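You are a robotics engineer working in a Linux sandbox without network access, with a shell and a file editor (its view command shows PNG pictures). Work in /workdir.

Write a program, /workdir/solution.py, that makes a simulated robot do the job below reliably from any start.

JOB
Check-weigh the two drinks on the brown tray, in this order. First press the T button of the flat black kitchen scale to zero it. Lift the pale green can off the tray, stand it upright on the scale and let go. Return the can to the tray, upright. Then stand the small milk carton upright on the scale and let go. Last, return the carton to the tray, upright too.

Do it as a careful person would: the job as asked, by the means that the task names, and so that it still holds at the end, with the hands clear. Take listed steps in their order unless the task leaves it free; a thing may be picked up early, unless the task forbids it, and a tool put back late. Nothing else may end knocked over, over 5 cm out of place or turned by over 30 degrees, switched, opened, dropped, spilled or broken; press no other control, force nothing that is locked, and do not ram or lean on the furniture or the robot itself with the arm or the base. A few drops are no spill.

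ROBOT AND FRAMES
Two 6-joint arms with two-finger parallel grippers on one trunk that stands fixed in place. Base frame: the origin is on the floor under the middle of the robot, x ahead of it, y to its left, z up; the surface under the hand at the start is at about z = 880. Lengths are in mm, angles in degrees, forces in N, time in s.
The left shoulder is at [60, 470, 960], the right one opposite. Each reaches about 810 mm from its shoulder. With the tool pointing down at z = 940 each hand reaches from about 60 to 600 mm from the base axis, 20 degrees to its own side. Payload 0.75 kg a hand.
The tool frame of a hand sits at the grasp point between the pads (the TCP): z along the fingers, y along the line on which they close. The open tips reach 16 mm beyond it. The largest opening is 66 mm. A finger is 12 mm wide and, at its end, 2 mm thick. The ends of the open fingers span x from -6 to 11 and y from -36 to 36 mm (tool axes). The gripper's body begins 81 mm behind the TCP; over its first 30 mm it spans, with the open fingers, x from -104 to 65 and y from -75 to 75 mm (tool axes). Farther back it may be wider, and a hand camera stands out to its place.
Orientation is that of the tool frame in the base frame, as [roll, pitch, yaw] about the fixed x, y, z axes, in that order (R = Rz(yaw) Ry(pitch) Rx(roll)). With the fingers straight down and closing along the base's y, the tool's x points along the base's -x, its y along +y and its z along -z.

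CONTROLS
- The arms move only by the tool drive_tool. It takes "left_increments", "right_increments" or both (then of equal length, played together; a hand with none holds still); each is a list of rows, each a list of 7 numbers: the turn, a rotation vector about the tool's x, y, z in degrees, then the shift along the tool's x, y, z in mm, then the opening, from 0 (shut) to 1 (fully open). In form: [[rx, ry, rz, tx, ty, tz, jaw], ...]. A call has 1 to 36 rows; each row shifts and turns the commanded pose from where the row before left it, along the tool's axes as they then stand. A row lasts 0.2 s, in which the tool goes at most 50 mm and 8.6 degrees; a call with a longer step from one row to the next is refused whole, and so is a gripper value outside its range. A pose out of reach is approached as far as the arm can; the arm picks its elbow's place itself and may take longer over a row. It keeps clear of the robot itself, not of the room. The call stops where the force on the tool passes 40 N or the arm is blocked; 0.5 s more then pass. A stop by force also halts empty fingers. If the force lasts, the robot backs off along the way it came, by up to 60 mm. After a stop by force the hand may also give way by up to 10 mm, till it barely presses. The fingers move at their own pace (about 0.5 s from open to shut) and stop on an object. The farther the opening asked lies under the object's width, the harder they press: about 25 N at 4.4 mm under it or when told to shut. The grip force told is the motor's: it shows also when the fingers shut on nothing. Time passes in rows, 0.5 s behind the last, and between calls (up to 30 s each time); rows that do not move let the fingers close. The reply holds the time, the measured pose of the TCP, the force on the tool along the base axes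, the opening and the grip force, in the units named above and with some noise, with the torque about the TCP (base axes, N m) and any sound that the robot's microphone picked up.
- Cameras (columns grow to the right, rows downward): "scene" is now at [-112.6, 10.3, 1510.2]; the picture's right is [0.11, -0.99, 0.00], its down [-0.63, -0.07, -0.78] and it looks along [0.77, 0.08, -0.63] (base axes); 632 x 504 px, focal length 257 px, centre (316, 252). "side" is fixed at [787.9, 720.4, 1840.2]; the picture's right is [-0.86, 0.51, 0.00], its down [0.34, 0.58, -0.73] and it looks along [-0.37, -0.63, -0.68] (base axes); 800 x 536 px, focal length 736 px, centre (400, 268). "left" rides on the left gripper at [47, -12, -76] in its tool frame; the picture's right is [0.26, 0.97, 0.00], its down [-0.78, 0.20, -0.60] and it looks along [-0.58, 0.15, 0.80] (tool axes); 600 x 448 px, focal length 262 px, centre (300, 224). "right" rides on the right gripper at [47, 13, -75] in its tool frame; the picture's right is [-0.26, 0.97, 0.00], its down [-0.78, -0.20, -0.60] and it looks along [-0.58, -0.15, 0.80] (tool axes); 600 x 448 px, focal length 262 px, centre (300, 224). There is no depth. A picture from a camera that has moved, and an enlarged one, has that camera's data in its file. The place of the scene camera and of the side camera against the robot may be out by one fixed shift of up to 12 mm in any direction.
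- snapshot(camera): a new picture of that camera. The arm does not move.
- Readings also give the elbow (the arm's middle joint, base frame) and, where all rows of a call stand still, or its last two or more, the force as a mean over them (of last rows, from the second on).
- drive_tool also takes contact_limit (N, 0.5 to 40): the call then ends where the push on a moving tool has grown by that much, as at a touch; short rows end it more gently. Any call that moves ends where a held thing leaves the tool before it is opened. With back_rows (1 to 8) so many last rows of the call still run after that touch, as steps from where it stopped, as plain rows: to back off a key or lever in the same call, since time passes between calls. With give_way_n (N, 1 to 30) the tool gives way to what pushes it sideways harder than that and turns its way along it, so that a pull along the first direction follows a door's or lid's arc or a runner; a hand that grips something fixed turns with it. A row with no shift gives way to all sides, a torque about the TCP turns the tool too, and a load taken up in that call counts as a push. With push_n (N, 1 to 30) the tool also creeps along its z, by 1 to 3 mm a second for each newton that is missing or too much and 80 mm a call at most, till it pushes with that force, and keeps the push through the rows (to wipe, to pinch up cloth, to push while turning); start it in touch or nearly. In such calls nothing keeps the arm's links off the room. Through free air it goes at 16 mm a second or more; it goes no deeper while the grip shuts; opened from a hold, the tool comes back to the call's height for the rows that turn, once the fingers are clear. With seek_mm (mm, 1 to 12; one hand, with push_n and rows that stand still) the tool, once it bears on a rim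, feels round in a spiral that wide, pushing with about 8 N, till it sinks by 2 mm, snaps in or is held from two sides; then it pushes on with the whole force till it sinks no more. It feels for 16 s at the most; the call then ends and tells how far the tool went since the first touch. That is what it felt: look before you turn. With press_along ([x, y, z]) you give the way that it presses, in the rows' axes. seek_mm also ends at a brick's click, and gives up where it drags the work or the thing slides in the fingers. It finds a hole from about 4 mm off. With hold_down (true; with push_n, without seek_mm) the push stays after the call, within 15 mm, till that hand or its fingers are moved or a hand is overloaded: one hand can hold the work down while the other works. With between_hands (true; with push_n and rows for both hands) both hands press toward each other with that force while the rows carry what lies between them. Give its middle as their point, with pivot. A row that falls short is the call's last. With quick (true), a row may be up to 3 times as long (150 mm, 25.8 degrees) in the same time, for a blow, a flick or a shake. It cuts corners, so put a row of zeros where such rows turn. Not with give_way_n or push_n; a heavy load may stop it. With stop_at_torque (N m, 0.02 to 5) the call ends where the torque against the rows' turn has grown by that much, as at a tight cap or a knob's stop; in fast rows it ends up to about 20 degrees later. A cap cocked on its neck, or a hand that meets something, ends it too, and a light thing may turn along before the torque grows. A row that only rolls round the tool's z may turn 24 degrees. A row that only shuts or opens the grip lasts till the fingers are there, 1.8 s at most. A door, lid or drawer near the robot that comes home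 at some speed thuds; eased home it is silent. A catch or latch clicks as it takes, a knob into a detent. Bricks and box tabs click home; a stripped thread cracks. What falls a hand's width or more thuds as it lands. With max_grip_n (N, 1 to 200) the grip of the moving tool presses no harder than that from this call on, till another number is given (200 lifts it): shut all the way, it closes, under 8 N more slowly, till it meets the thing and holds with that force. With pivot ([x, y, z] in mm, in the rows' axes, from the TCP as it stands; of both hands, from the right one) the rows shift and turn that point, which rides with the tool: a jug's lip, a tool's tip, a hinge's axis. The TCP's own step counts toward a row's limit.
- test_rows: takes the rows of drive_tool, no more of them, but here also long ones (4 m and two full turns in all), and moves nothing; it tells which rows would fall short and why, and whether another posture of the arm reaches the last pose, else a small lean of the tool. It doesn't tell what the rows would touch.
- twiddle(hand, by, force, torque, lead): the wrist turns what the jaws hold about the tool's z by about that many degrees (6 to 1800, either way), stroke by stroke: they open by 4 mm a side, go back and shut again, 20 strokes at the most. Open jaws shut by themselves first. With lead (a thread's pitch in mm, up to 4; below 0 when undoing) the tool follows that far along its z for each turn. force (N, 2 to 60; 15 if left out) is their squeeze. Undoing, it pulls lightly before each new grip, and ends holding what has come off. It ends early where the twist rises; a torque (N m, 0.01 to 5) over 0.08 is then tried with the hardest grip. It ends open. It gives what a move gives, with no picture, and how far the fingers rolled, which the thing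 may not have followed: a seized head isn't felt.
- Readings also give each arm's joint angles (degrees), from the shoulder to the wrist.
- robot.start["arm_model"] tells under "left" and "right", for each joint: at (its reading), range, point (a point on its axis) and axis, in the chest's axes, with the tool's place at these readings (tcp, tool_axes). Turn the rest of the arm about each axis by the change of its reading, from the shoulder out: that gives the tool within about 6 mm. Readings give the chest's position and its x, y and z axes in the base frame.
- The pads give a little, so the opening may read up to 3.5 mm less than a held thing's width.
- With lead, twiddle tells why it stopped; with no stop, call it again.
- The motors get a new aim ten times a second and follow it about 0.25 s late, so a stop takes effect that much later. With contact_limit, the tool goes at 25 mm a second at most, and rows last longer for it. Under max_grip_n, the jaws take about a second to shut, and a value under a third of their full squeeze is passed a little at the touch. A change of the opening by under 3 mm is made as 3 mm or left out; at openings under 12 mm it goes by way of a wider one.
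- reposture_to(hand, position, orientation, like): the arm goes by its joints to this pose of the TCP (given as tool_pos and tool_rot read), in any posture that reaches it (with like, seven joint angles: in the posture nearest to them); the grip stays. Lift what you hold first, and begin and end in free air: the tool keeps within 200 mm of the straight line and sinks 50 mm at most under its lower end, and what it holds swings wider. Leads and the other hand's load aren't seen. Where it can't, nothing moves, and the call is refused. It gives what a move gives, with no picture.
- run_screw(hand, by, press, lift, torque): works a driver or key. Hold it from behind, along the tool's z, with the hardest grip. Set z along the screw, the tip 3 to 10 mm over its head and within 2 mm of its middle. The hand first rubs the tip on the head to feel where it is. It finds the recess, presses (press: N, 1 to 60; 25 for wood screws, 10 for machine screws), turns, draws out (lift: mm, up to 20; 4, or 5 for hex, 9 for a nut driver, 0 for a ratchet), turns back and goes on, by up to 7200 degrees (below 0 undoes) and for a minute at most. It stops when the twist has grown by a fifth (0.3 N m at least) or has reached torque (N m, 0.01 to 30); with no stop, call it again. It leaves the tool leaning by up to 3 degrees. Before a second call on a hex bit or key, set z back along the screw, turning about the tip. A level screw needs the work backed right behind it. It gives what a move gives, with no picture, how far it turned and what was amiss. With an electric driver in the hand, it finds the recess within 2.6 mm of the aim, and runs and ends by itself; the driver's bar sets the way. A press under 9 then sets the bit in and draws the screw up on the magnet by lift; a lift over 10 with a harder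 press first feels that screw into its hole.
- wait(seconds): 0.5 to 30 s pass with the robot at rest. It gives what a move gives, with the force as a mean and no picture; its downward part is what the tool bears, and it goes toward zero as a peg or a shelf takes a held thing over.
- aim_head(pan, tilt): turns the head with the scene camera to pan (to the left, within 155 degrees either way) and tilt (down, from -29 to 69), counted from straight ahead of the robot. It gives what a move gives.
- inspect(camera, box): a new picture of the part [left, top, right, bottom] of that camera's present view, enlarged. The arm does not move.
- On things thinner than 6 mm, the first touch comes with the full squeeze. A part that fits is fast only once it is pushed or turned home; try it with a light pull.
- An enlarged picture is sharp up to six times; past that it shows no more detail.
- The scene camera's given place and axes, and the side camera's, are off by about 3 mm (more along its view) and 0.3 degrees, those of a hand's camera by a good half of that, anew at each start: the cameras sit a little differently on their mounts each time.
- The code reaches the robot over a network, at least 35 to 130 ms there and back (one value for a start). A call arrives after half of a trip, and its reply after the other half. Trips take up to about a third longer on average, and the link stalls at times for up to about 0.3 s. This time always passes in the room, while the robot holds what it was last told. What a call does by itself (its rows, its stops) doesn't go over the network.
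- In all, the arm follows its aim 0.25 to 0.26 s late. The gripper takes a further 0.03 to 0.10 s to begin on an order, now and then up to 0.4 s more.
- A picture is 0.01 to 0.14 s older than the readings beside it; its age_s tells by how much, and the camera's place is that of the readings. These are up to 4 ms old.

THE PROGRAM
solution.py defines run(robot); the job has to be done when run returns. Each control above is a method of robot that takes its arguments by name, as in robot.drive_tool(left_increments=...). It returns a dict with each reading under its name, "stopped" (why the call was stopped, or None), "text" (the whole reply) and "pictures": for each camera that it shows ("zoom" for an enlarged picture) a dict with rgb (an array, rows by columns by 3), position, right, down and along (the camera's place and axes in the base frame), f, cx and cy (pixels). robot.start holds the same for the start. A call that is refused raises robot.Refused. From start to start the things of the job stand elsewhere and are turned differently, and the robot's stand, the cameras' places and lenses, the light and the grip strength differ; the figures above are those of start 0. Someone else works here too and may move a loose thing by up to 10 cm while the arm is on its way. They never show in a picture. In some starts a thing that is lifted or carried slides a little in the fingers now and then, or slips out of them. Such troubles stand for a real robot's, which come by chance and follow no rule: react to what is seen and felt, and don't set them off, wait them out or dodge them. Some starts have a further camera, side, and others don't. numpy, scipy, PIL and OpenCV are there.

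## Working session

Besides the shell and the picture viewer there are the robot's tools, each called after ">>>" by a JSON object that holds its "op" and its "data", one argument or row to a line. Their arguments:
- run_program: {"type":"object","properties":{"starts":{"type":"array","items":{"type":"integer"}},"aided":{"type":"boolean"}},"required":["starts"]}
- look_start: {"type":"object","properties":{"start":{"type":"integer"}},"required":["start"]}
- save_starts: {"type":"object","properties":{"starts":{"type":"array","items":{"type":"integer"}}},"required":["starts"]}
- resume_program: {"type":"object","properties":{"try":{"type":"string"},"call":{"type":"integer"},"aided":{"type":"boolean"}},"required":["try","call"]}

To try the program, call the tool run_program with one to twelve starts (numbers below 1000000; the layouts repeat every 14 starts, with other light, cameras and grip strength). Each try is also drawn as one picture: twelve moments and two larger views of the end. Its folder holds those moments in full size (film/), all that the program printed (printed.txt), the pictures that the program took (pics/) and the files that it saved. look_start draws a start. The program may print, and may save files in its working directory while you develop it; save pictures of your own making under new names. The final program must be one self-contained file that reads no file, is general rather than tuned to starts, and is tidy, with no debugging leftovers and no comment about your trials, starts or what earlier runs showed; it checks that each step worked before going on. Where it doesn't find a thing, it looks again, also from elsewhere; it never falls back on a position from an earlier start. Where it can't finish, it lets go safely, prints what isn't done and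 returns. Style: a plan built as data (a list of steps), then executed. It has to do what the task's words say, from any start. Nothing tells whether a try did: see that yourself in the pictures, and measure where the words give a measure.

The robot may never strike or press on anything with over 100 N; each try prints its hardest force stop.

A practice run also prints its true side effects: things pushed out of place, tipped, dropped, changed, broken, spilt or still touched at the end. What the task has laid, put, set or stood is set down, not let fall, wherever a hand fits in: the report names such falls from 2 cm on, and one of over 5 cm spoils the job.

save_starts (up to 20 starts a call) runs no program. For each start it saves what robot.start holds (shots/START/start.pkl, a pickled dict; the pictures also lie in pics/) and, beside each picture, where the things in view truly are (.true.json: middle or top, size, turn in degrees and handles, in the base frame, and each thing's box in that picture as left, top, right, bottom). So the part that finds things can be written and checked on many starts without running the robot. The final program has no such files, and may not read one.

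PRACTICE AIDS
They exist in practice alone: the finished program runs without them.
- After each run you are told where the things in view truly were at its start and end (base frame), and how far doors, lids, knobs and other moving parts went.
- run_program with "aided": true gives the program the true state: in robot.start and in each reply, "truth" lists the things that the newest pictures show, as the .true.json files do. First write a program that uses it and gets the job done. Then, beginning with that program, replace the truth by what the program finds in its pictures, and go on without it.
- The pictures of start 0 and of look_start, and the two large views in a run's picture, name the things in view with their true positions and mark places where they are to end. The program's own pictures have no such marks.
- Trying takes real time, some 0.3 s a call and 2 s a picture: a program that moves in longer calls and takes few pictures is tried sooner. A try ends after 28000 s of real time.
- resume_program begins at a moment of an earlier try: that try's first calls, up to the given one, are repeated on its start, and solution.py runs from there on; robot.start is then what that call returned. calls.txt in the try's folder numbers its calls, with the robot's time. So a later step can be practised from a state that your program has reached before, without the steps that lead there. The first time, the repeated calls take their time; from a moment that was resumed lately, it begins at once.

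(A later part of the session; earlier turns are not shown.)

View /workdir/v/a.png

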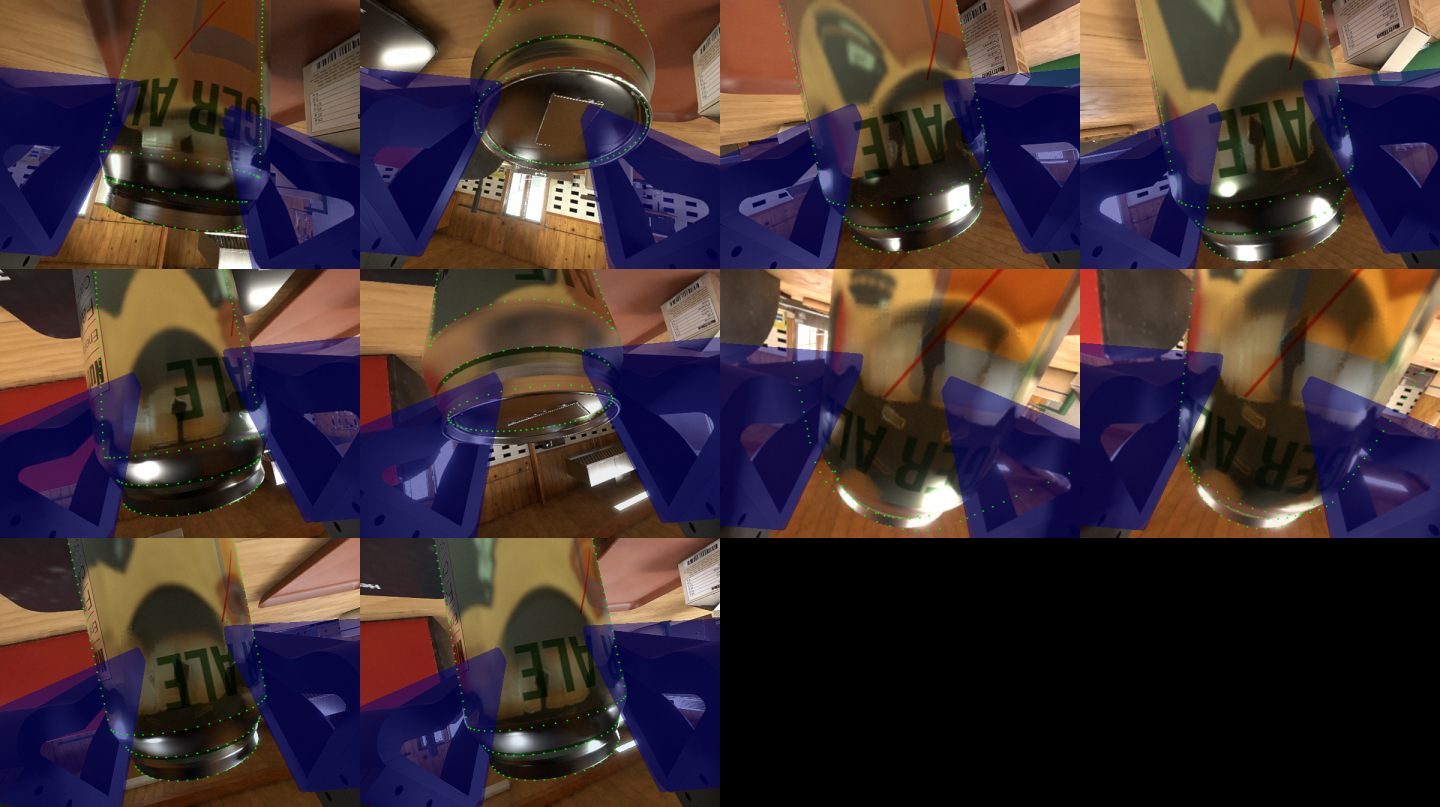

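```bash
cd /workdir && ls && wc -l src/* && cat build.sh && cat src/00_head.py src/10_motion.py
```

```text
build.sh
dev
dump.py
mont.py
pics
runs
shots
solution.py
src
src_bak1
start0
v
   88 src/00_head.py
  262 src/10_motion.py
  140 src/20_shapes.py
  167 src/30_vision.py
  271 src/40_plan.py
  171 src/50_room.py
  336 src/60_job.py
 1435 total
#!/bin/bash
cd /workdir
if [ "$1" = dev ]; then cat src/*.py dev/trace.py > solution.py; else cat src/*.py > solution.py; fi
python3 -c "import solution"
"""Check-weigh a can and a milk carton from a tray on a kitchen scale.

Lengths are in mm and angles in degrees, in the robot's base frame unless said otherwise.
"""
import itertools
import math
from collections import namedtuple

import cv2
import numpy as np
from scipy.spatial.transform import Rotation

UP = np.array([0.0, 0.0, 1.0])


class Trouble(Exception):
    """A step cannot be finished."""


class Setback(Trouble):
    """One attempt at a step has failed; another may work."""


# ---------------------------------------------------------------- geometry

Pose = namedtuple("Pose", "p R")


def unit(v):
    return v / np.linalg.norm(v, axis=-1, keepdims=True)


def turn(vector):
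    """Rotation matrix of a rotation vector in degrees."""
    return cv2.Rodrigues(np.radians(np.asarray(vector, float)))[0]


def turn_of(R):
    """Rotation vector, in degrees, of a rotation matrix."""
    return Rotation.from_matrix(R).as_rotvec(degrees=True)


def wrap(angle, period=360.0):
    return (angle + period / 2) % period - period / 2


def heading(v):
    return math.degrees(math.atan2(v[1], v[0]))


def level(azimuth):
    return np.array([math.cos(math.radians(azimuth)), math.sin(math.radians(azimuth)), 0.0])


def pointing(azimuth, tilt):
    """Tool axes with the fingers closing level, leaning by tilt from straight down toward azimuth."""
    z = level(azimuth) * math.sin(math.radians(tilt)) - UP * math.cos(math.radians(tilt))
    y = level(azimuth + 90)
    return np.column_stack([np.cross(y, z), y, z])


def shifted(pose, by):
    return Pose(pose.p + by, pose.R)


def compose(frame, pose):
    return Pose(frame.p + frame.R @ pose.p, frame.R @ pose.R)


def relative(frame, pose):
    return Pose(frame.R.T @ (pose.p - frame.p), frame.R.T @ pose.R)


def apart(a, b):
    """Level distance between two points."""
    return math.hypot(a[0] - b[0], a[1] - b[1])


def blend(a, b, share):
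    return Pose(a.p + share * (b.p - a.p), turn(share * turn_of(b.R @ a.R.T)) @ a.R)


def between(a, b, step, degrees):
    """Evenly spaced poses after a, up to and with b."""
    n = max(1, math.ceil(np.linalg.norm(b.p - a.p) / step), math.ceil(np.linalg.norm(turn_of(b.R @ a.R.T)) / degrees))
    return [blend(a, b, k / n) for k in range(1, n + 1)]


# ---------------------------------------------------------------- the arms

JOINTS = [0, 1, 3, 4, 5, 6]         # of the seven that are told, these move
FULL_OPENING = 66.0
SOFTNESS = 0.0004                   # degrees that a joint gives for each N mm


class Link:
    """Passes calls to the robot; keeps the newest readings and counts the clicks that were heard."""

    def __init__(self, robot):
        self.robot, self.reading, self.clicks = robot, robot.start, 0

    def call(self, name, **arguments):
        reply = getattr(self.robot, name)(**arguments)
        if "left_tool_pos" in reply:
            self.reading = reply
        self.clicks += sum(line.startswith("heard") and "click" in line for line in reply["text"].splitlines())
        return reply

    def picture(self, camera):
        return self.call("snapshot", camera=camera)["pictures"][camera]


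class Chain:
    """Kinematics of one arm, from the model that the robot tells."""

    def __init__(self, start, hand):
        model = start["arm_model"][hand]
        chest, axes = np.array(start["chest position"]), np.array(start["chest axes"])
        self.at = np.array(model["at"])[JOINTS]
        self.range = np.array(model["range"])[JOINTS]
        self.points = chest + np.array(model["point"])[JOINTS] @ axes
        self.axes = unit(np.array(model["axis"])[JOINTS] @ axes)
        self.shoulder, elbow, wrist = self.points[[1, 2, 4]]
        self.upper, self.fore = np.linalg.norm(elbow - self.shoulder), np.linalg.norm(wrist - elbow)
        self.hand = np.linalg.norm(chest + np.array(model["tcp"]) @ axes - wrist)
        self.rest = self._arm_angles(wrist)
        self.waist_sense = np.sign(self.axes[0, 2])

    def wrist(self, pose):
        return pose.p - pose.R[:, 2] * self.hand

    def stretch(self, pose):
        return np.linalg.norm(self.wrist(pose) - self.shoulder)

    def _arm_angles(self, wrist):
        """Heading, lean of the upper arm and bend of the elbow that bring the wrist there."""
        v = wrist - self.shoulder
        d = np.linalg.norm(v)
        inner = math.acos(np.clip((self.upper ** 2 + d * d - self.fore ** 2) / (2 * self.upper * d), -1, 1))
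        bend = math.acos(np.clip((d * d - self.upper ** 2 - self.fore ** 2) / (2 * self.upper * self.fore), -1, 1))
        return np.array([heading(v), math.degrees(math.acos(v[2] / d) - inner), math.degrees(bend)])

    def arm_joints(self, pose):
        """The three joints that place the wrist."""
        change = wrap(self._arm_angles(self.wrist(pose)) - self.rest)
        return self.at[:3] + change * [self.waist_sense, 1, 1]

    def limbs(self, pose):
        """Directions of the elbow's axis, the upper arm and the forearm."""
        azimuth, lean, bend = self._arm_angles(self.wrist(pose))
        upper, fore = (level(azimuth) * math.sin(a) + UP * math.cos(a) for a in np.radians([lean, lean + bend]))
        return level(azimuth + 90), upper, fore

    def wrist_angles(self, pose):
        """Bend between the forearm and the tool (singular at zero), and the forearm's roll."""
        across, _, fore = self.limbs(pose)
        z = pose.R[:, 2]
        return math.degrees(math.acos(np.clip(fore @ z, -1, 1))), heading([z @ np.cross(across, fore), z @ across])

    def joint_lines(self, pose):
        """The six joints' axes, and a point on each."""
        across, upper, fore = self.limbs(pose)
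        z, wrist = pose.R[:, 2], self.wrist(pose)
        return (np.array([UP, across, across, fore, unit(np.cross(fore, z) + 1e-9 * across), z]),
                np.array([self.shoulder, self.shoulder, self.shoulder + self.upper * upper, wrist, wrist, wrist]))

    def offset(self, pose, change):
        """The pose after the first three joints have turned on by change."""
        axes, points = self.joint_lines(pose)
        for joint in (2, 1, 0):
            R = turn(axes[joint] * change[joint] * (self.waist_sense if joint == 0 else 1))
            pose = Pose(points[joint] + R @ (pose.p - points[joint]), R @ pose.R)
        return pose

    def within_reach(self, pose):
        """The pose, drawn in toward the shoulder if the arm would have to be straight."""
        v = self.wrist(pose) - self.shoulder
        allowed = math.sqrt(max((self.upper + self.fore - 4) ** 2 - v[2] ** 2, 0))
        return shifted(pose, -max(0.0, math.hypot(v[0], v[1]) - allowed) * level(heading(v)))

    def swing(self, a, b):
        """Poses from a to b on the way round the shoulder, which keeps the wrist in reach and unwound."""
        ends = []
        for pose in (a, b):
            wrist = self.wrist(pose) - self.shoulder
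            back = turn(-heading(wrist) * UP)
            ends.append((heading(wrist), Pose(back @ wrist, back @ pose.R)))
        (first, near), (last, far) = ends
        n = math.ceil(max(np.linalg.norm(b.p - a.p) / 30, np.linalg.norm(turn_of(b.R @ a.R.T)) / 5, 1))
        poses = []
        for share in np.arange(1, n + 1) / n:
            round_by = turn((first + share * wrap(last - first)) * UP)
            R = round_by @ turn(share * turn_of(far.R @ near.R.T)) @ near.R
            poses.append(Pose(self.shoulder + round_by @ (near.p + share * (far.p - near.p)) + R[:, 2] * self.hand, R))
        return poses


class Bearings:
    """Where a hand truly is against its readings, learnt from what its camera sees of things whose place is known.

    The unknowns are an offset of each joint and a shift of the head's camera.
    """
    SPREAD = np.array([1.0, 0.7, 0.6, 2.5, 2.0, 2.0, 9.0, 9.0, 5.0])

    def __init__(self, chain):
        self.chain, self.offsets, self.sightings = chain, np.zeros(9), []

    @property
    def shift(self):
        return self.offsets[6:]

    def slopes(self, read, point):
        """Shift of a point that rides with the hand, and the hand's turn, for a unit of each unknown."""
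        axes, points = self.chain.joint_lines(read)
        return np.block([[np.cross(np.radians(axes), point - points).T, np.eye(3)], [axes.T, np.zeros((3, 3))]])

    def true(self, read):
        error = self.slopes(read, read.p) @ self.offsets
        return Pose(read.p + error[:3], turn(error[3:]) @ read.R)

    def read(self, true):
        read = true
        for _ in range(4):
            error = self.slopes(read, read.p) @ self.offsets
            read = Pose(true.p - error[:3], turn(-error[3:]) @ true.R)
        return read

    def add(self, read, seen, known, turn_counts):
        """At this reading a frame was seen at one pose, and is known to be at another."""
        weights = np.array([0.25, 0.25, 0.33, 0.8, 0.8, 0.7 * turn_counts])
        miss = np.r_[known.p - seen.p, turn_of(known.R @ seen.R.T)]
        self.sightings.append((self.slopes(read, seen.p) * weights[:, None], miss * weights))
        trust = np.ones(len(self.sightings))
        for _ in range(6):
            normal = np.diag(self.SPREAD ** -2.0) + sum(t * A.T @ A for t, (A, _) in zip(trust, self.sightings))
            self.offsets = np.linalg.solve(normal, sum(t * A.T @ b for t, (A, b) in zip(trust, self.sightings)))
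            trust = np.array([1 / (1 + np.sum((b - A @ self.offsets) ** 2) / 9) ** 2 for A, b in self.sightings])


class Arm:
    """Moves one hand. The joints stick, so each is commanded ahead by the lag it has shown in that direction."""

    def __init__(self, link, hand):
        self.link, self.hand = link, hand
        self.chain = Chain(link.reading, hand)
        self.bearings = Bearings(self.chain)
        self.command, self.command_known = self.read, False
        self.jaw, self.load = 1.0, 0.0
        self.learnt = np.zeros((3, 2))          # correction of the lag: joint by direction (falling, rising)

    def reading(self, name):
        return self.link.reading[f"{self.hand}_{name}"]

    @property
    def read(self):
        """The tool's pose as the motors tell it."""
        return Pose(np.array(self.reading("tool_pos")),
                    Rotation.from_euler("xyz", self.reading("tool_rot"), degrees=True).as_matrix())

    @property
    def pose(self):
        """The tool's pose in the room."""
        return self.bearings.true(self.read)

    @property
    def width(self):
        return self.reading("gripper_width")

    def lags(self, read):
        """Lag of each arm joint in both directions; it grows with the weight that the joint holds out."""
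        lift = np.interp(apart(self.chain.wrist(read), self.chain.shoulder), [150, 410, 540], [0.7, 1.5, 2.4])
        sag = [[SOFTNESS * self.load * apart(read.p, point)] for point in self.chain.joint_lines(read)[1][1:3]]
        return np.array([[-0.15, 0.15], [-lift, 0.4], [-0.35, 0.35]]) - [[0], *sag] + self.learnt

    def drive(self, commands, **options):
        """Play these commanded poses, a row each."""
        rows, poses, last = [], [], self.command
        for command in commands:
            for pose in between(last, self.chain.within_reach(command), 46, 8):
                step = relative(last, pose)
                rows.append([float(v) for v in (*turn_of(step.R), *step.p, self.jaw)])
                poses.append(pose)
                last = pose
        for first in range(0, len(rows), 36):
            batch = rows[first:first + 36]
            stopped = self.link.call("drive_tool", **{self.hand + "_increments": batch}, **options)["stopped"]
            if stopped:
                self.command, self.command_known = self.read, False
                raise Setback(f"the {self.hand} arm was stopped: {stopped}")
            self.command = poses[first + len(batch) - 1]

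    def paced(self, waypoints, step, degrees):
        """Readings to pass on straight lines through these poses, a row apart; the start and the end are gentle."""
        poses = [self.pose]
        for waypoint in waypoints:
            poses += between(poses[-1], waypoint, step / 4, degrees / 4)
        reads = [self.read] + [self.chain.within_reach(self.bearings.read(pose)) for pose in poses[1:]]
        shifts = np.linalg.norm(np.diff([read.p for read in reads], axis=0), axis=1)
        turns = np.array([np.linalg.norm(turn_of(b.R @ a.R.T)) for a, b in zip(reads, reads[1:])])
        bends = np.abs(np.diff([self.chain.arm_joints(read) for read in reads], axis=0)).max(1)
        rows = np.r_[0, np.cumsum(np.max([shifts / step, turns / degrees, bends / degrees], axis=0) + 1e-6)]
        strides = np.ones(math.ceil(rows[-1]) + 1)
        strides[[0, -1]] = 0.5
        path = [self.read]
        for place in np.interp(np.cumsum(strides) / strides.sum() * rows[-1], rows, np.arange(len(rows))):
            first = min(int(place), len(reads) - 2)
            path.append(blend(reads[first], reads[first + 1], place - first))
        return path

    def follow(self, waypoints, step=25.0, degrees=5.0, settle=True):
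        """Go through these poses in the room; settling takes the strain off the joints."""
        path = self.paced(waypoints, step, degrees)
        joints = [self.chain.arm_joints(read) for read in path]
        sense, turned_at, commands = np.zeros(3), joints[0].copy(), []
        for read, q in zip(path[1:], joints[1:]):
            moved = np.abs(q - turned_at) > 0.04
            sense[moved], turned_at[moved] = np.sign(q - turned_at)[moved], q[moved]
            lags = self.lags(read)
            commands.append(self.chain.offset(read, lags.mean(1) + sense * (lags[:, 1] - lags[:, 0]) / 2))
        slack = [self.chain.offset(path[-1], lags.mean(1))] if settle else []
        self.drive(commands + [commands[-1]] * 2 + slack)
        short = np.clip(joints[-1] - self.chain.arm_joints(self.read), -0.6, 0.6)
        for joint in np.flatnonzero(sense):
            self.learnt[joint, int(sense[joint] > 0)] += 0.8 * short[joint]

    def travel(self, pose):
        """A longer move through free air."""
        self.follow(self.chain.swing(self.pose, pose), step=40, degrees=7)

    def reset_command(self):
        """Name the commanded pose outright; after a stop it is not known exactly. In free air only."""
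        self.command = self.read
        self.link.call("reposture_to", hand=self.hand, position=self.reading("tool_pos"),
                       orientation=self.reading("tool_rot"), like=self.reading("joint angles"))
        self.command_known, self.learnt = True, np.zeros((3, 2))

    def set_jaws(self, opening, force=200, rows=5):
        self.jaw = opening
        self.drive([self.command] * rows, max_grip_n=force)

    def bearing_force(self):
        """Upward force on the resting tool, with the joints' friction in it."""
        return self.reading("mean force")[2]

    def sink(self, depth, way=-UP):
        """Command the tool lower, from where it was last commanded."""
        lower = shifted(self.command, depth * way)
        self.drive(between(self.command, lower, 2.0, 5) + [lower] * 3)
```

```bash
cd /workdir && cat src/20_shapes.py src/30_vision.py
```

```text
# ---------------------------------------------------------------- shapes
# Each shape has its origin in the middle of its foot. edges(eye) gives the points of the edges that an eye
# at that place (in the shape's own frame) sees, with their directions and weights.

Edges = namedtuple("Edges", "points ways weights")


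def line(a, b, weight=1.0, pitch=3.0):
    a, b = np.asarray(a, float), np.asarray(b, float)
    n = max(2, round(np.linalg.norm(b - a) / pitch))
    points = a + (b - a) * ((np.arange(n) + 0.5) / n)[:, None]
    return Edges(points, np.tile(unit(b - a), (n, 1)), np.full(n, weight))


def arc(centre, radius, middle=0.0, half=180.0, weight=1.0, pitch=3.0):
    n = max(2, round(radius * math.radians(2 * half) / pitch))
    a = np.radians(middle + half * ((2 * np.arange(n) + 1) / n - 1))
    points = np.asarray(centre, float) + radius * np.stack([np.cos(a), np.sin(a), 0 * a], 1)
    return Edges(points, np.stack([-np.sin(a), np.cos(a), 0 * a], 1), np.full(n, weight))


def joined(parts):
    return Edges(*(np.concatenate(column) for column in zip(*parts)))


def rounded_outline(half_x, half_y, radius, eye, near_z, z, pitch):
    """Outline of a slab: its top edge at z, but on the sides that face the eye its lower edge at near_z."""
    x, y = half_x - radius, half_y - radius
    parts = [line([half_x, -y, z], [half_x, y, z], pitch=pitch), line([x, half_y, z], [-x, half_y, z], pitch=pitch),
             line([-half_x, y, z], [-half_x, -y, z], pitch=pitch), line([-x, -half_y, z], [x, -half_y, z], pitch=pitch)]
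    for sx, sy in itertools.product((1, -1), repeat=2):
        parts.append(arc([sx * x, sy * y, z], radius, heading([sx, sy]), 45, pitch=pitch))
    rim = joined(parts)
    rim.points[np.sum(np.cross(rim.ways, UP) * (eye - rim.points), 1) > 0, 2] = near_z
    return rim


def box_corners(half_x, half_y, low, high):
    return np.array(list(itertools.product((-half_x, half_x), (-half_y, half_y), (low, high))), float)


class Can:
    name = "can"
    radius, height, weight = 33.0, 122.0, 0.15
    symmetry = 0
    mark = np.array([0.0, 0.0, 110.0])          # the point that a hand's camera fixes best
    hull = np.concatenate([arc([0, 0, z], r, pitch=12).points for r, z in ((26, 0), (33, 12), (33, 105), (27.6, 122))])

    @classmethod
    def distance(cls, points):
        beside = np.linalg.norm(points[..., :2], axis=-1) - cls.radius
        return np.hypot(np.maximum(beside, 0), np.maximum(points[..., 2] - cls.height, 0))

    @staticmethod
    def edges(eye):
        facing, away = heading(eye), math.hypot(eye[0], eye[1])
        half = math.degrees(math.acos(min(1.0, 33 / max(away, 1.0))))
        parts = [arc([0, 0, 121.3], 27.3, facing, 180 if eye[2] > 122 else half, 1.0)]
        if half > 20:
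            parts += [arc([0, 0, 113], 29.1, facing, half, 2.0), arc([0, 0, 104.4], 33, facing, half - 5, 0.7),
                      arc([0, 0, 16.2], 33, facing, half - 5, 0.7)]
            for side in (level(facing - half), level(facing + half)):
                parts.append(line(33 * side + 14 * UP, 33 * side + 103 * UP))
        return joined(parts)


class Carton:
    """At no turn its fin runs along y."""
    name = "carton"
    radius, height, weight = 40.0, 98.0, 2.4
    symmetry = 180
    mark = np.array([0.0, 0.0, 70.0])
    half, eaves, ridge = 28.2, 66.3, 89.4
    hull = np.concatenate([box_corners(half, half, 0, eaves), box_corners(1, half, ridge, height)])

    @classmethod
    def distance(cls, points):
        beyond = np.abs(points) - [cls.half, cls.half, cls.height]
        over_roof = (np.abs(points) - [cls.half, 0, cls.eaves]) @ unit(np.array([cls.height - cls.eaves, 0, cls.half]))
        return np.maximum(np.linalg.norm(np.maximum(beyond, 0), axis=-1), over_roof)

    @classmethod
    def edges(cls, eye):
        a, e, r, h = cls.half, cls.eaves, cls.ridge, cls.height
        wall = {s: s * eye[0] > a + 3 for s in (1, -1)}
        gable = {s: s * eye[1] > a + 3 for s in (1, -1)}
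        roof = {s: (s * eye[0] - a) * (r - e) + (eye[2] - e) * a > 0 for s in (1, -1)}
        parts = [line([0, -a, h - 0.3], [0, a, h - 0.3])]
        for s in (1, -1):
            parts.append(line([0, s * a, r], [0, s * a, h]))
            if wall[s]:
                parts.append(line([s * a, -a, 0], [s * a, a, 0], 0.6))
            if wall[s] or roof[s]:
                parts.append(line([s * a, -a, e], [s * a, a, e]))
            if roof[s] and s * eye[0] > 20:
                parts.append(line([s, -a, r], [s, a, r], 0.5))
            if gable[s]:
                parts += [line([-a, s * a, 0], [a, s * a, 0], 0.6), line([-a, s * a, e], [a, s * a, e], 0.6)]
            for t in (1, -1):
                if wall[s] or gable[t]:
                    parts.append(line([s * a, t * a, 0], [s * a, t * a, e], 0.4 if wall[s] and gable[t] else 1.0))
                if gable[t] or roof[s] and (s * eye[0] > -10 or t * eye[1] > 0):
                    parts.append(line([s * a, t * a, e], [s, t * a, r]))
        return joined(parts)


class Scale:
    """Its display lies at the -y end, with the T button beside it."""
    name = "scale"
    half_x, half_y, height = 85.0, 110.0, 18.0
    symmetry = 360
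    button, display = np.array([55.0, -86.0, 21.0]), np.array([0.0, -86.5, 18.3])
    top, mark = height, button / 2 + [0, 0, 9]
    hull = box_corners(half_x - 6, half_y - 6, 10, height)

    @classmethod
    def edges(cls, eye):
        rim = rounded_outline(cls.half_x, cls.half_y, 20, eye, 12.0, cls.height - 0.5, 6)
        corners = [cls.display + [x * 30.5, y * 12.2, 0] for x, y in ((1, 1), (-1, 1), (-1, -1), (1, -1))]
        display = [line(a, b, pitch=4) for a, b in zip(corners, corners[1:] + corners[:1])]
        return joined([rim, *display, arc(cls.button, 9, weight=0.5)])


class Tray:
    name = "tray"
    half_x, half_y, height, top = 175.0, 125.0, 20.0, 4.0
    symmetry = 180
    hull = box_corners(half_x - 8, half_y - 8, top, height)

    @classmethod
    def edges(cls, eye):
        return rounded_outline(cls.half_x + 0.5, cls.half_y + 0.5, 25, eye, 17.0, cls.height - 0.5, 8)


def finger_outline(side, width):
    """Root, tip, tip and root corner of one finger as its hand's camera sees it, in the tool frame."""
    corners = np.array([[19.9, 24.4, -40.0], [8.3, 0.0, 17.0], [-2.6, 0.7, 19.0], [-23.9, 6.5, -40.0]])
    return (corners + [0, width / 2, 0]) * [1, side, 1]


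# ---------------------------------------------------------------- pictures

COLOUR_GAIN = 3.0           # edges between hues count for more than edges between shades

Fit = namedtuple("Fit", "pose score seen")


class View:
    """A picture with its camera. Parts of it that are known to be hidden count for nothing."""

    def __init__(self, picture, shift=0.0):
        self.rgb = np.ascontiguousarray(picture["rgb"][..., :3])
        self.eye = np.asarray(picture["position"], float) + shift
        self.axes = np.array([picture["right"], picture["down"], picture["along"]], float)
        self.f, self.centre = picture["f"], np.array([picture["cx"], picture["cy"]])
        self.free = np.ones(self.rgb.shape[:2], np.float32)
        self._fields = {}

    def project(self, points):
        v = (points - self.eye) @ self.axes.T
        return self.centre + self.f * v[..., :2] / np.maximum(v[..., 2:], 1.0)

    def mm_per_pixel(self, point):
        return max((point - self.eye) @ self.axes[2], 20.0) / self.f

    def outline(self, points, grow=0):
        """Mask of the convex hull of these points."""
        mask = np.zeros(self.free.shape, np.uint8)
        hull = cv2.convexHull(np.clip(self.project(points) - 0.5, -9000, 9000).round().astype(np.int32))
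        cv2.fillConvexPoly(mask, hull, 1)
        if grow:
            cv2.polylines(mask, [hull], True, 1, 2 * int(grow))
        return mask > 0

    def hide(self, points, grow=4):
        self.free[self.outline(points, grow)] = 0

    @staticmethod
    def sample(image, pixels):
        flat = pixels.reshape(-1, 2).astype(np.float32) - 0.5
        rows = np.pad(flat, ((0, -len(flat) % 1024), (0, 0))).reshape(-1, 1024, 2)
        values = cv2.remap(image, rows, None, cv2.INTER_LINEAR, borderValue=0)
        return values.reshape(-1, *image.shape[2:])[:len(flat)].reshape(*pixels.shape[:-1], *image.shape[2:])

    def field(self, blur):
        """Direction of the edge at each pixel, as a doubled angle; its length is near 1 at any clear edge."""
        blur = 2 ** (round(2 * math.log2(max(blur, 0.7))) / 2)
        if blur not in self._fields:
            if not self._fields:
                image = cv2.GaussianBlur(np.log(self.rgb.astype(np.float32) + 25), (0, 0), 1.0)
                image += COLOUR_GAIN * cv2.GaussianBlur(image - image.mean(2, keepdims=True), (0, 0), 0.8)
                gx, gy = cv2.Sobel(image, -1, 1, 0, scale=1 / 8), cv2.Sobel(image, -1, 0, 1, scale=1 / 8)
                xx, yy, xy = (gx * gx).sum(2), (gy * gy).sum(2), (gx * gy).sum(2)
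                size = np.sqrt(xx + yy) + 1e-6
                self._fields[0] = np.dstack([xx - yy, 2 * xy]) / (size * (size + 0.05))[..., None]
            self._fields[blur] = cv2.GaussianBlur(self._fields[0], (0, 0), blur) * math.hypot(1, blur / 1.6)
        return self._fields[blur]

    def normals(self, points, ways):
        """Where these edge points appear, and the direction across each edge."""
        pixels = self.project(points)
        along = self.project(points + 0.1 * ways) - pixels + 1e-9
        return pixels, unit(along[..., ::-1] * [1, -1])

    def agreement(self, pixels, normals, blur):
        nx, ny = normals[..., 0], normals[..., 1]
        field = self.sample(self.field(blur), pixels)
        return np.tanh(field[..., 0] * (nx * nx - ny * ny) + field[..., 1] * 2 * nx * ny) * self.sample(self.free, pixels)


def placed(edges_of, pose, view):
    edges = edges_of(pose.R.T @ (view.eye - pose.p))
    return Edges(edges.points @ pose.R.T + pose.p, edges.ways @ pose.R.T, edges.weights)


def hull_of(shape, pose):
    return shape.hull @ pose.R.T + pose.p


def grid(*axes):
    """All points of a lattice; each axis is given as (half extent, step)."""
    return np.array(list(itertools.product(*(np.arange(-(h // s) * s, h + 1e-6, s) for h, s in axes))))


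def shift_scores(view, edges_of, pose, shifts, blur_mm, most=160):
    """How well the edges agree with the picture for each shift of the pose."""
    edges = placed(edges_of, pose, view)
    every = max(1, round(len(edges.points) / most))
    points, ways, weights = (column[::every] for column in edges)
    normals = view.normals(points, ways)[1]
    pixels = view.project((points + shifts[:, None]).astype(np.float32))
    agreement = view.agreement(pixels, normals, blur_mm / view.mm_per_pixel(pose.p))
    return agreement @ weights / np.maximum(view.sample(view.free, pixels) @ weights, 0.35 * weights.sum())


def refine(view, edges_of, pose, slack, reach_mm=5.0):
    """Pull the edges onto the picture's. Slack is how far the pose may be out: three shifts and three turns."""
    first, slack = pose, np.maximum(slack, 1e-3)
    scale = view.mm_per_pixel(placed(edges_of, pose, view).points.mean(0))
    for reach in np.geomspace(max(reach_mm / scale, 3.0), 2.5, 8):
        edges = placed(edges_of, pose, view)
        pivot = edges.points.mean(0)
        pixels, normals = view.normals(edges.points, edges.ways)
        offsets = np.linspace(-reach, reach, 25)
        across = view.agreement(pixels[:, None] + offsets[:, None] * normals[:, None], normals[:, None], reach / 5)
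        across = np.maximum(across, 0) * (1 - 0.5 * (offsets / reach) ** 2)
        best = across.argmax(1)
        strength, miss = across.max(1), offsets[best]
        moves = [np.tile(axis, (len(pixels), 1)) for axis in np.eye(3)]
        moves += [np.cross(np.radians(axis), edges.points - pivot) for axis in np.eye(3)]
        slopes = np.stack([np.sum((view.project(edges.points + 0.1 * m) - pixels) * normals, 1) * 10 for m in moves], 1)
        drift = np.r_[pivot - (first.p + first.R @ pose.R.T @ (pivot - pose.p)), turn_of(pose.R @ first.R.T)]
        step = np.zeros(6)
        for _ in range(4):
            weights = edges.weights * strength ** 2 / (1 + ((miss - slopes @ step) / (0.3 * reach)) ** 2) ** 2
            weights = weights / (1 + reach / 3)
            step = np.linalg.solve(slopes.T @ (slopes * weights[:, None]) + np.diag(slack ** -2.0),
                                   slopes.T @ (weights * miss) - drift / slack ** 2)
        R = turn(step[3:])
        pose = Pose(pivot + step[:3] + R @ (pose.p - pivot), R @ pose.R)
    return judged(view, edges_of, pose)


def judged(view, edges_of, pose):
    """The pose with the agreement of its edges, and the share of them that is in view."""
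    edges = placed(edges_of, pose, view)
    pixels, normals = view.normals(edges.points, edges.ways)
    seen = view.sample(view.free, pixels) @ edges.weights
    blur = max(1.0, 0.4 / view.mm_per_pixel(edges.points.mean(0)))
    return Fit(pose, view.agreement(pixels, normals, blur) @ edges.weights / max(seen, 1e-6), seen / edges.weights.sum())


def search(view, edges_of, guesses, shifts, slack, blur_mm, tries=4):
    """Best fit near any of the guessed poses, shifted by any of the shifts."""
    scores = np.array([shift_scores(view, edges_of, guess, shifts, blur_mm) for guess in guesses])
    fits = []
    for _ in range(tries):
        which, where = np.unravel_index(scores.argmax(), scores.shape)
        fits.append(refine(view, edges_of, shifted(guesses[which], shifts[where]), slack, 2.5 * blur_mm))
        scores[:, np.linalg.norm(shifts - shifts[where], axis=1) < 4 * blur_mm] = -1
    return max(fits, key=lambda fit: fit.score * min(1.0, fit.seen / 0.35))


def finger_edges(width):
    def edges(_):
        outlines = [finger_outline(side, width) for side in (1, -1)]
        return joined([line(a, b, pitch=pitch) for outline in outlines
                       for a, b, pitch in zip(outline, outline[1:], (2.0, 0.7, 2.0))])
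    return edges


def mount_error(picture, tool, width):
    """Where the hand's camera truly sits against the fingers: a shift in the tool frame, and its score."""
    fit = search(View(picture), finger_edges(width), [tool], grid((5, 1), (5, 1), (6, 1.5)) @ tool.R.T,
                 [5, 5, 5, 0, 0, 0], 0.6, tries=2)
    return tool.R.T @ (tool.p - fit.pose.p), fit.score


def hand_view(picture, tool, width, mount):
    view = View(picture, tool.R @ mount)
    for side in (1, -1):
        outline = finger_outline(side, width)
        roots = outline[[0, 3]] + 0.25 * (outline[[0, 3]] - outline[[1, 2]])
        view.hide(np.concatenate([outline, roots, roots + [0, 40 * side, 0]]) @ tool.R.T + tool.p)
    return view
```

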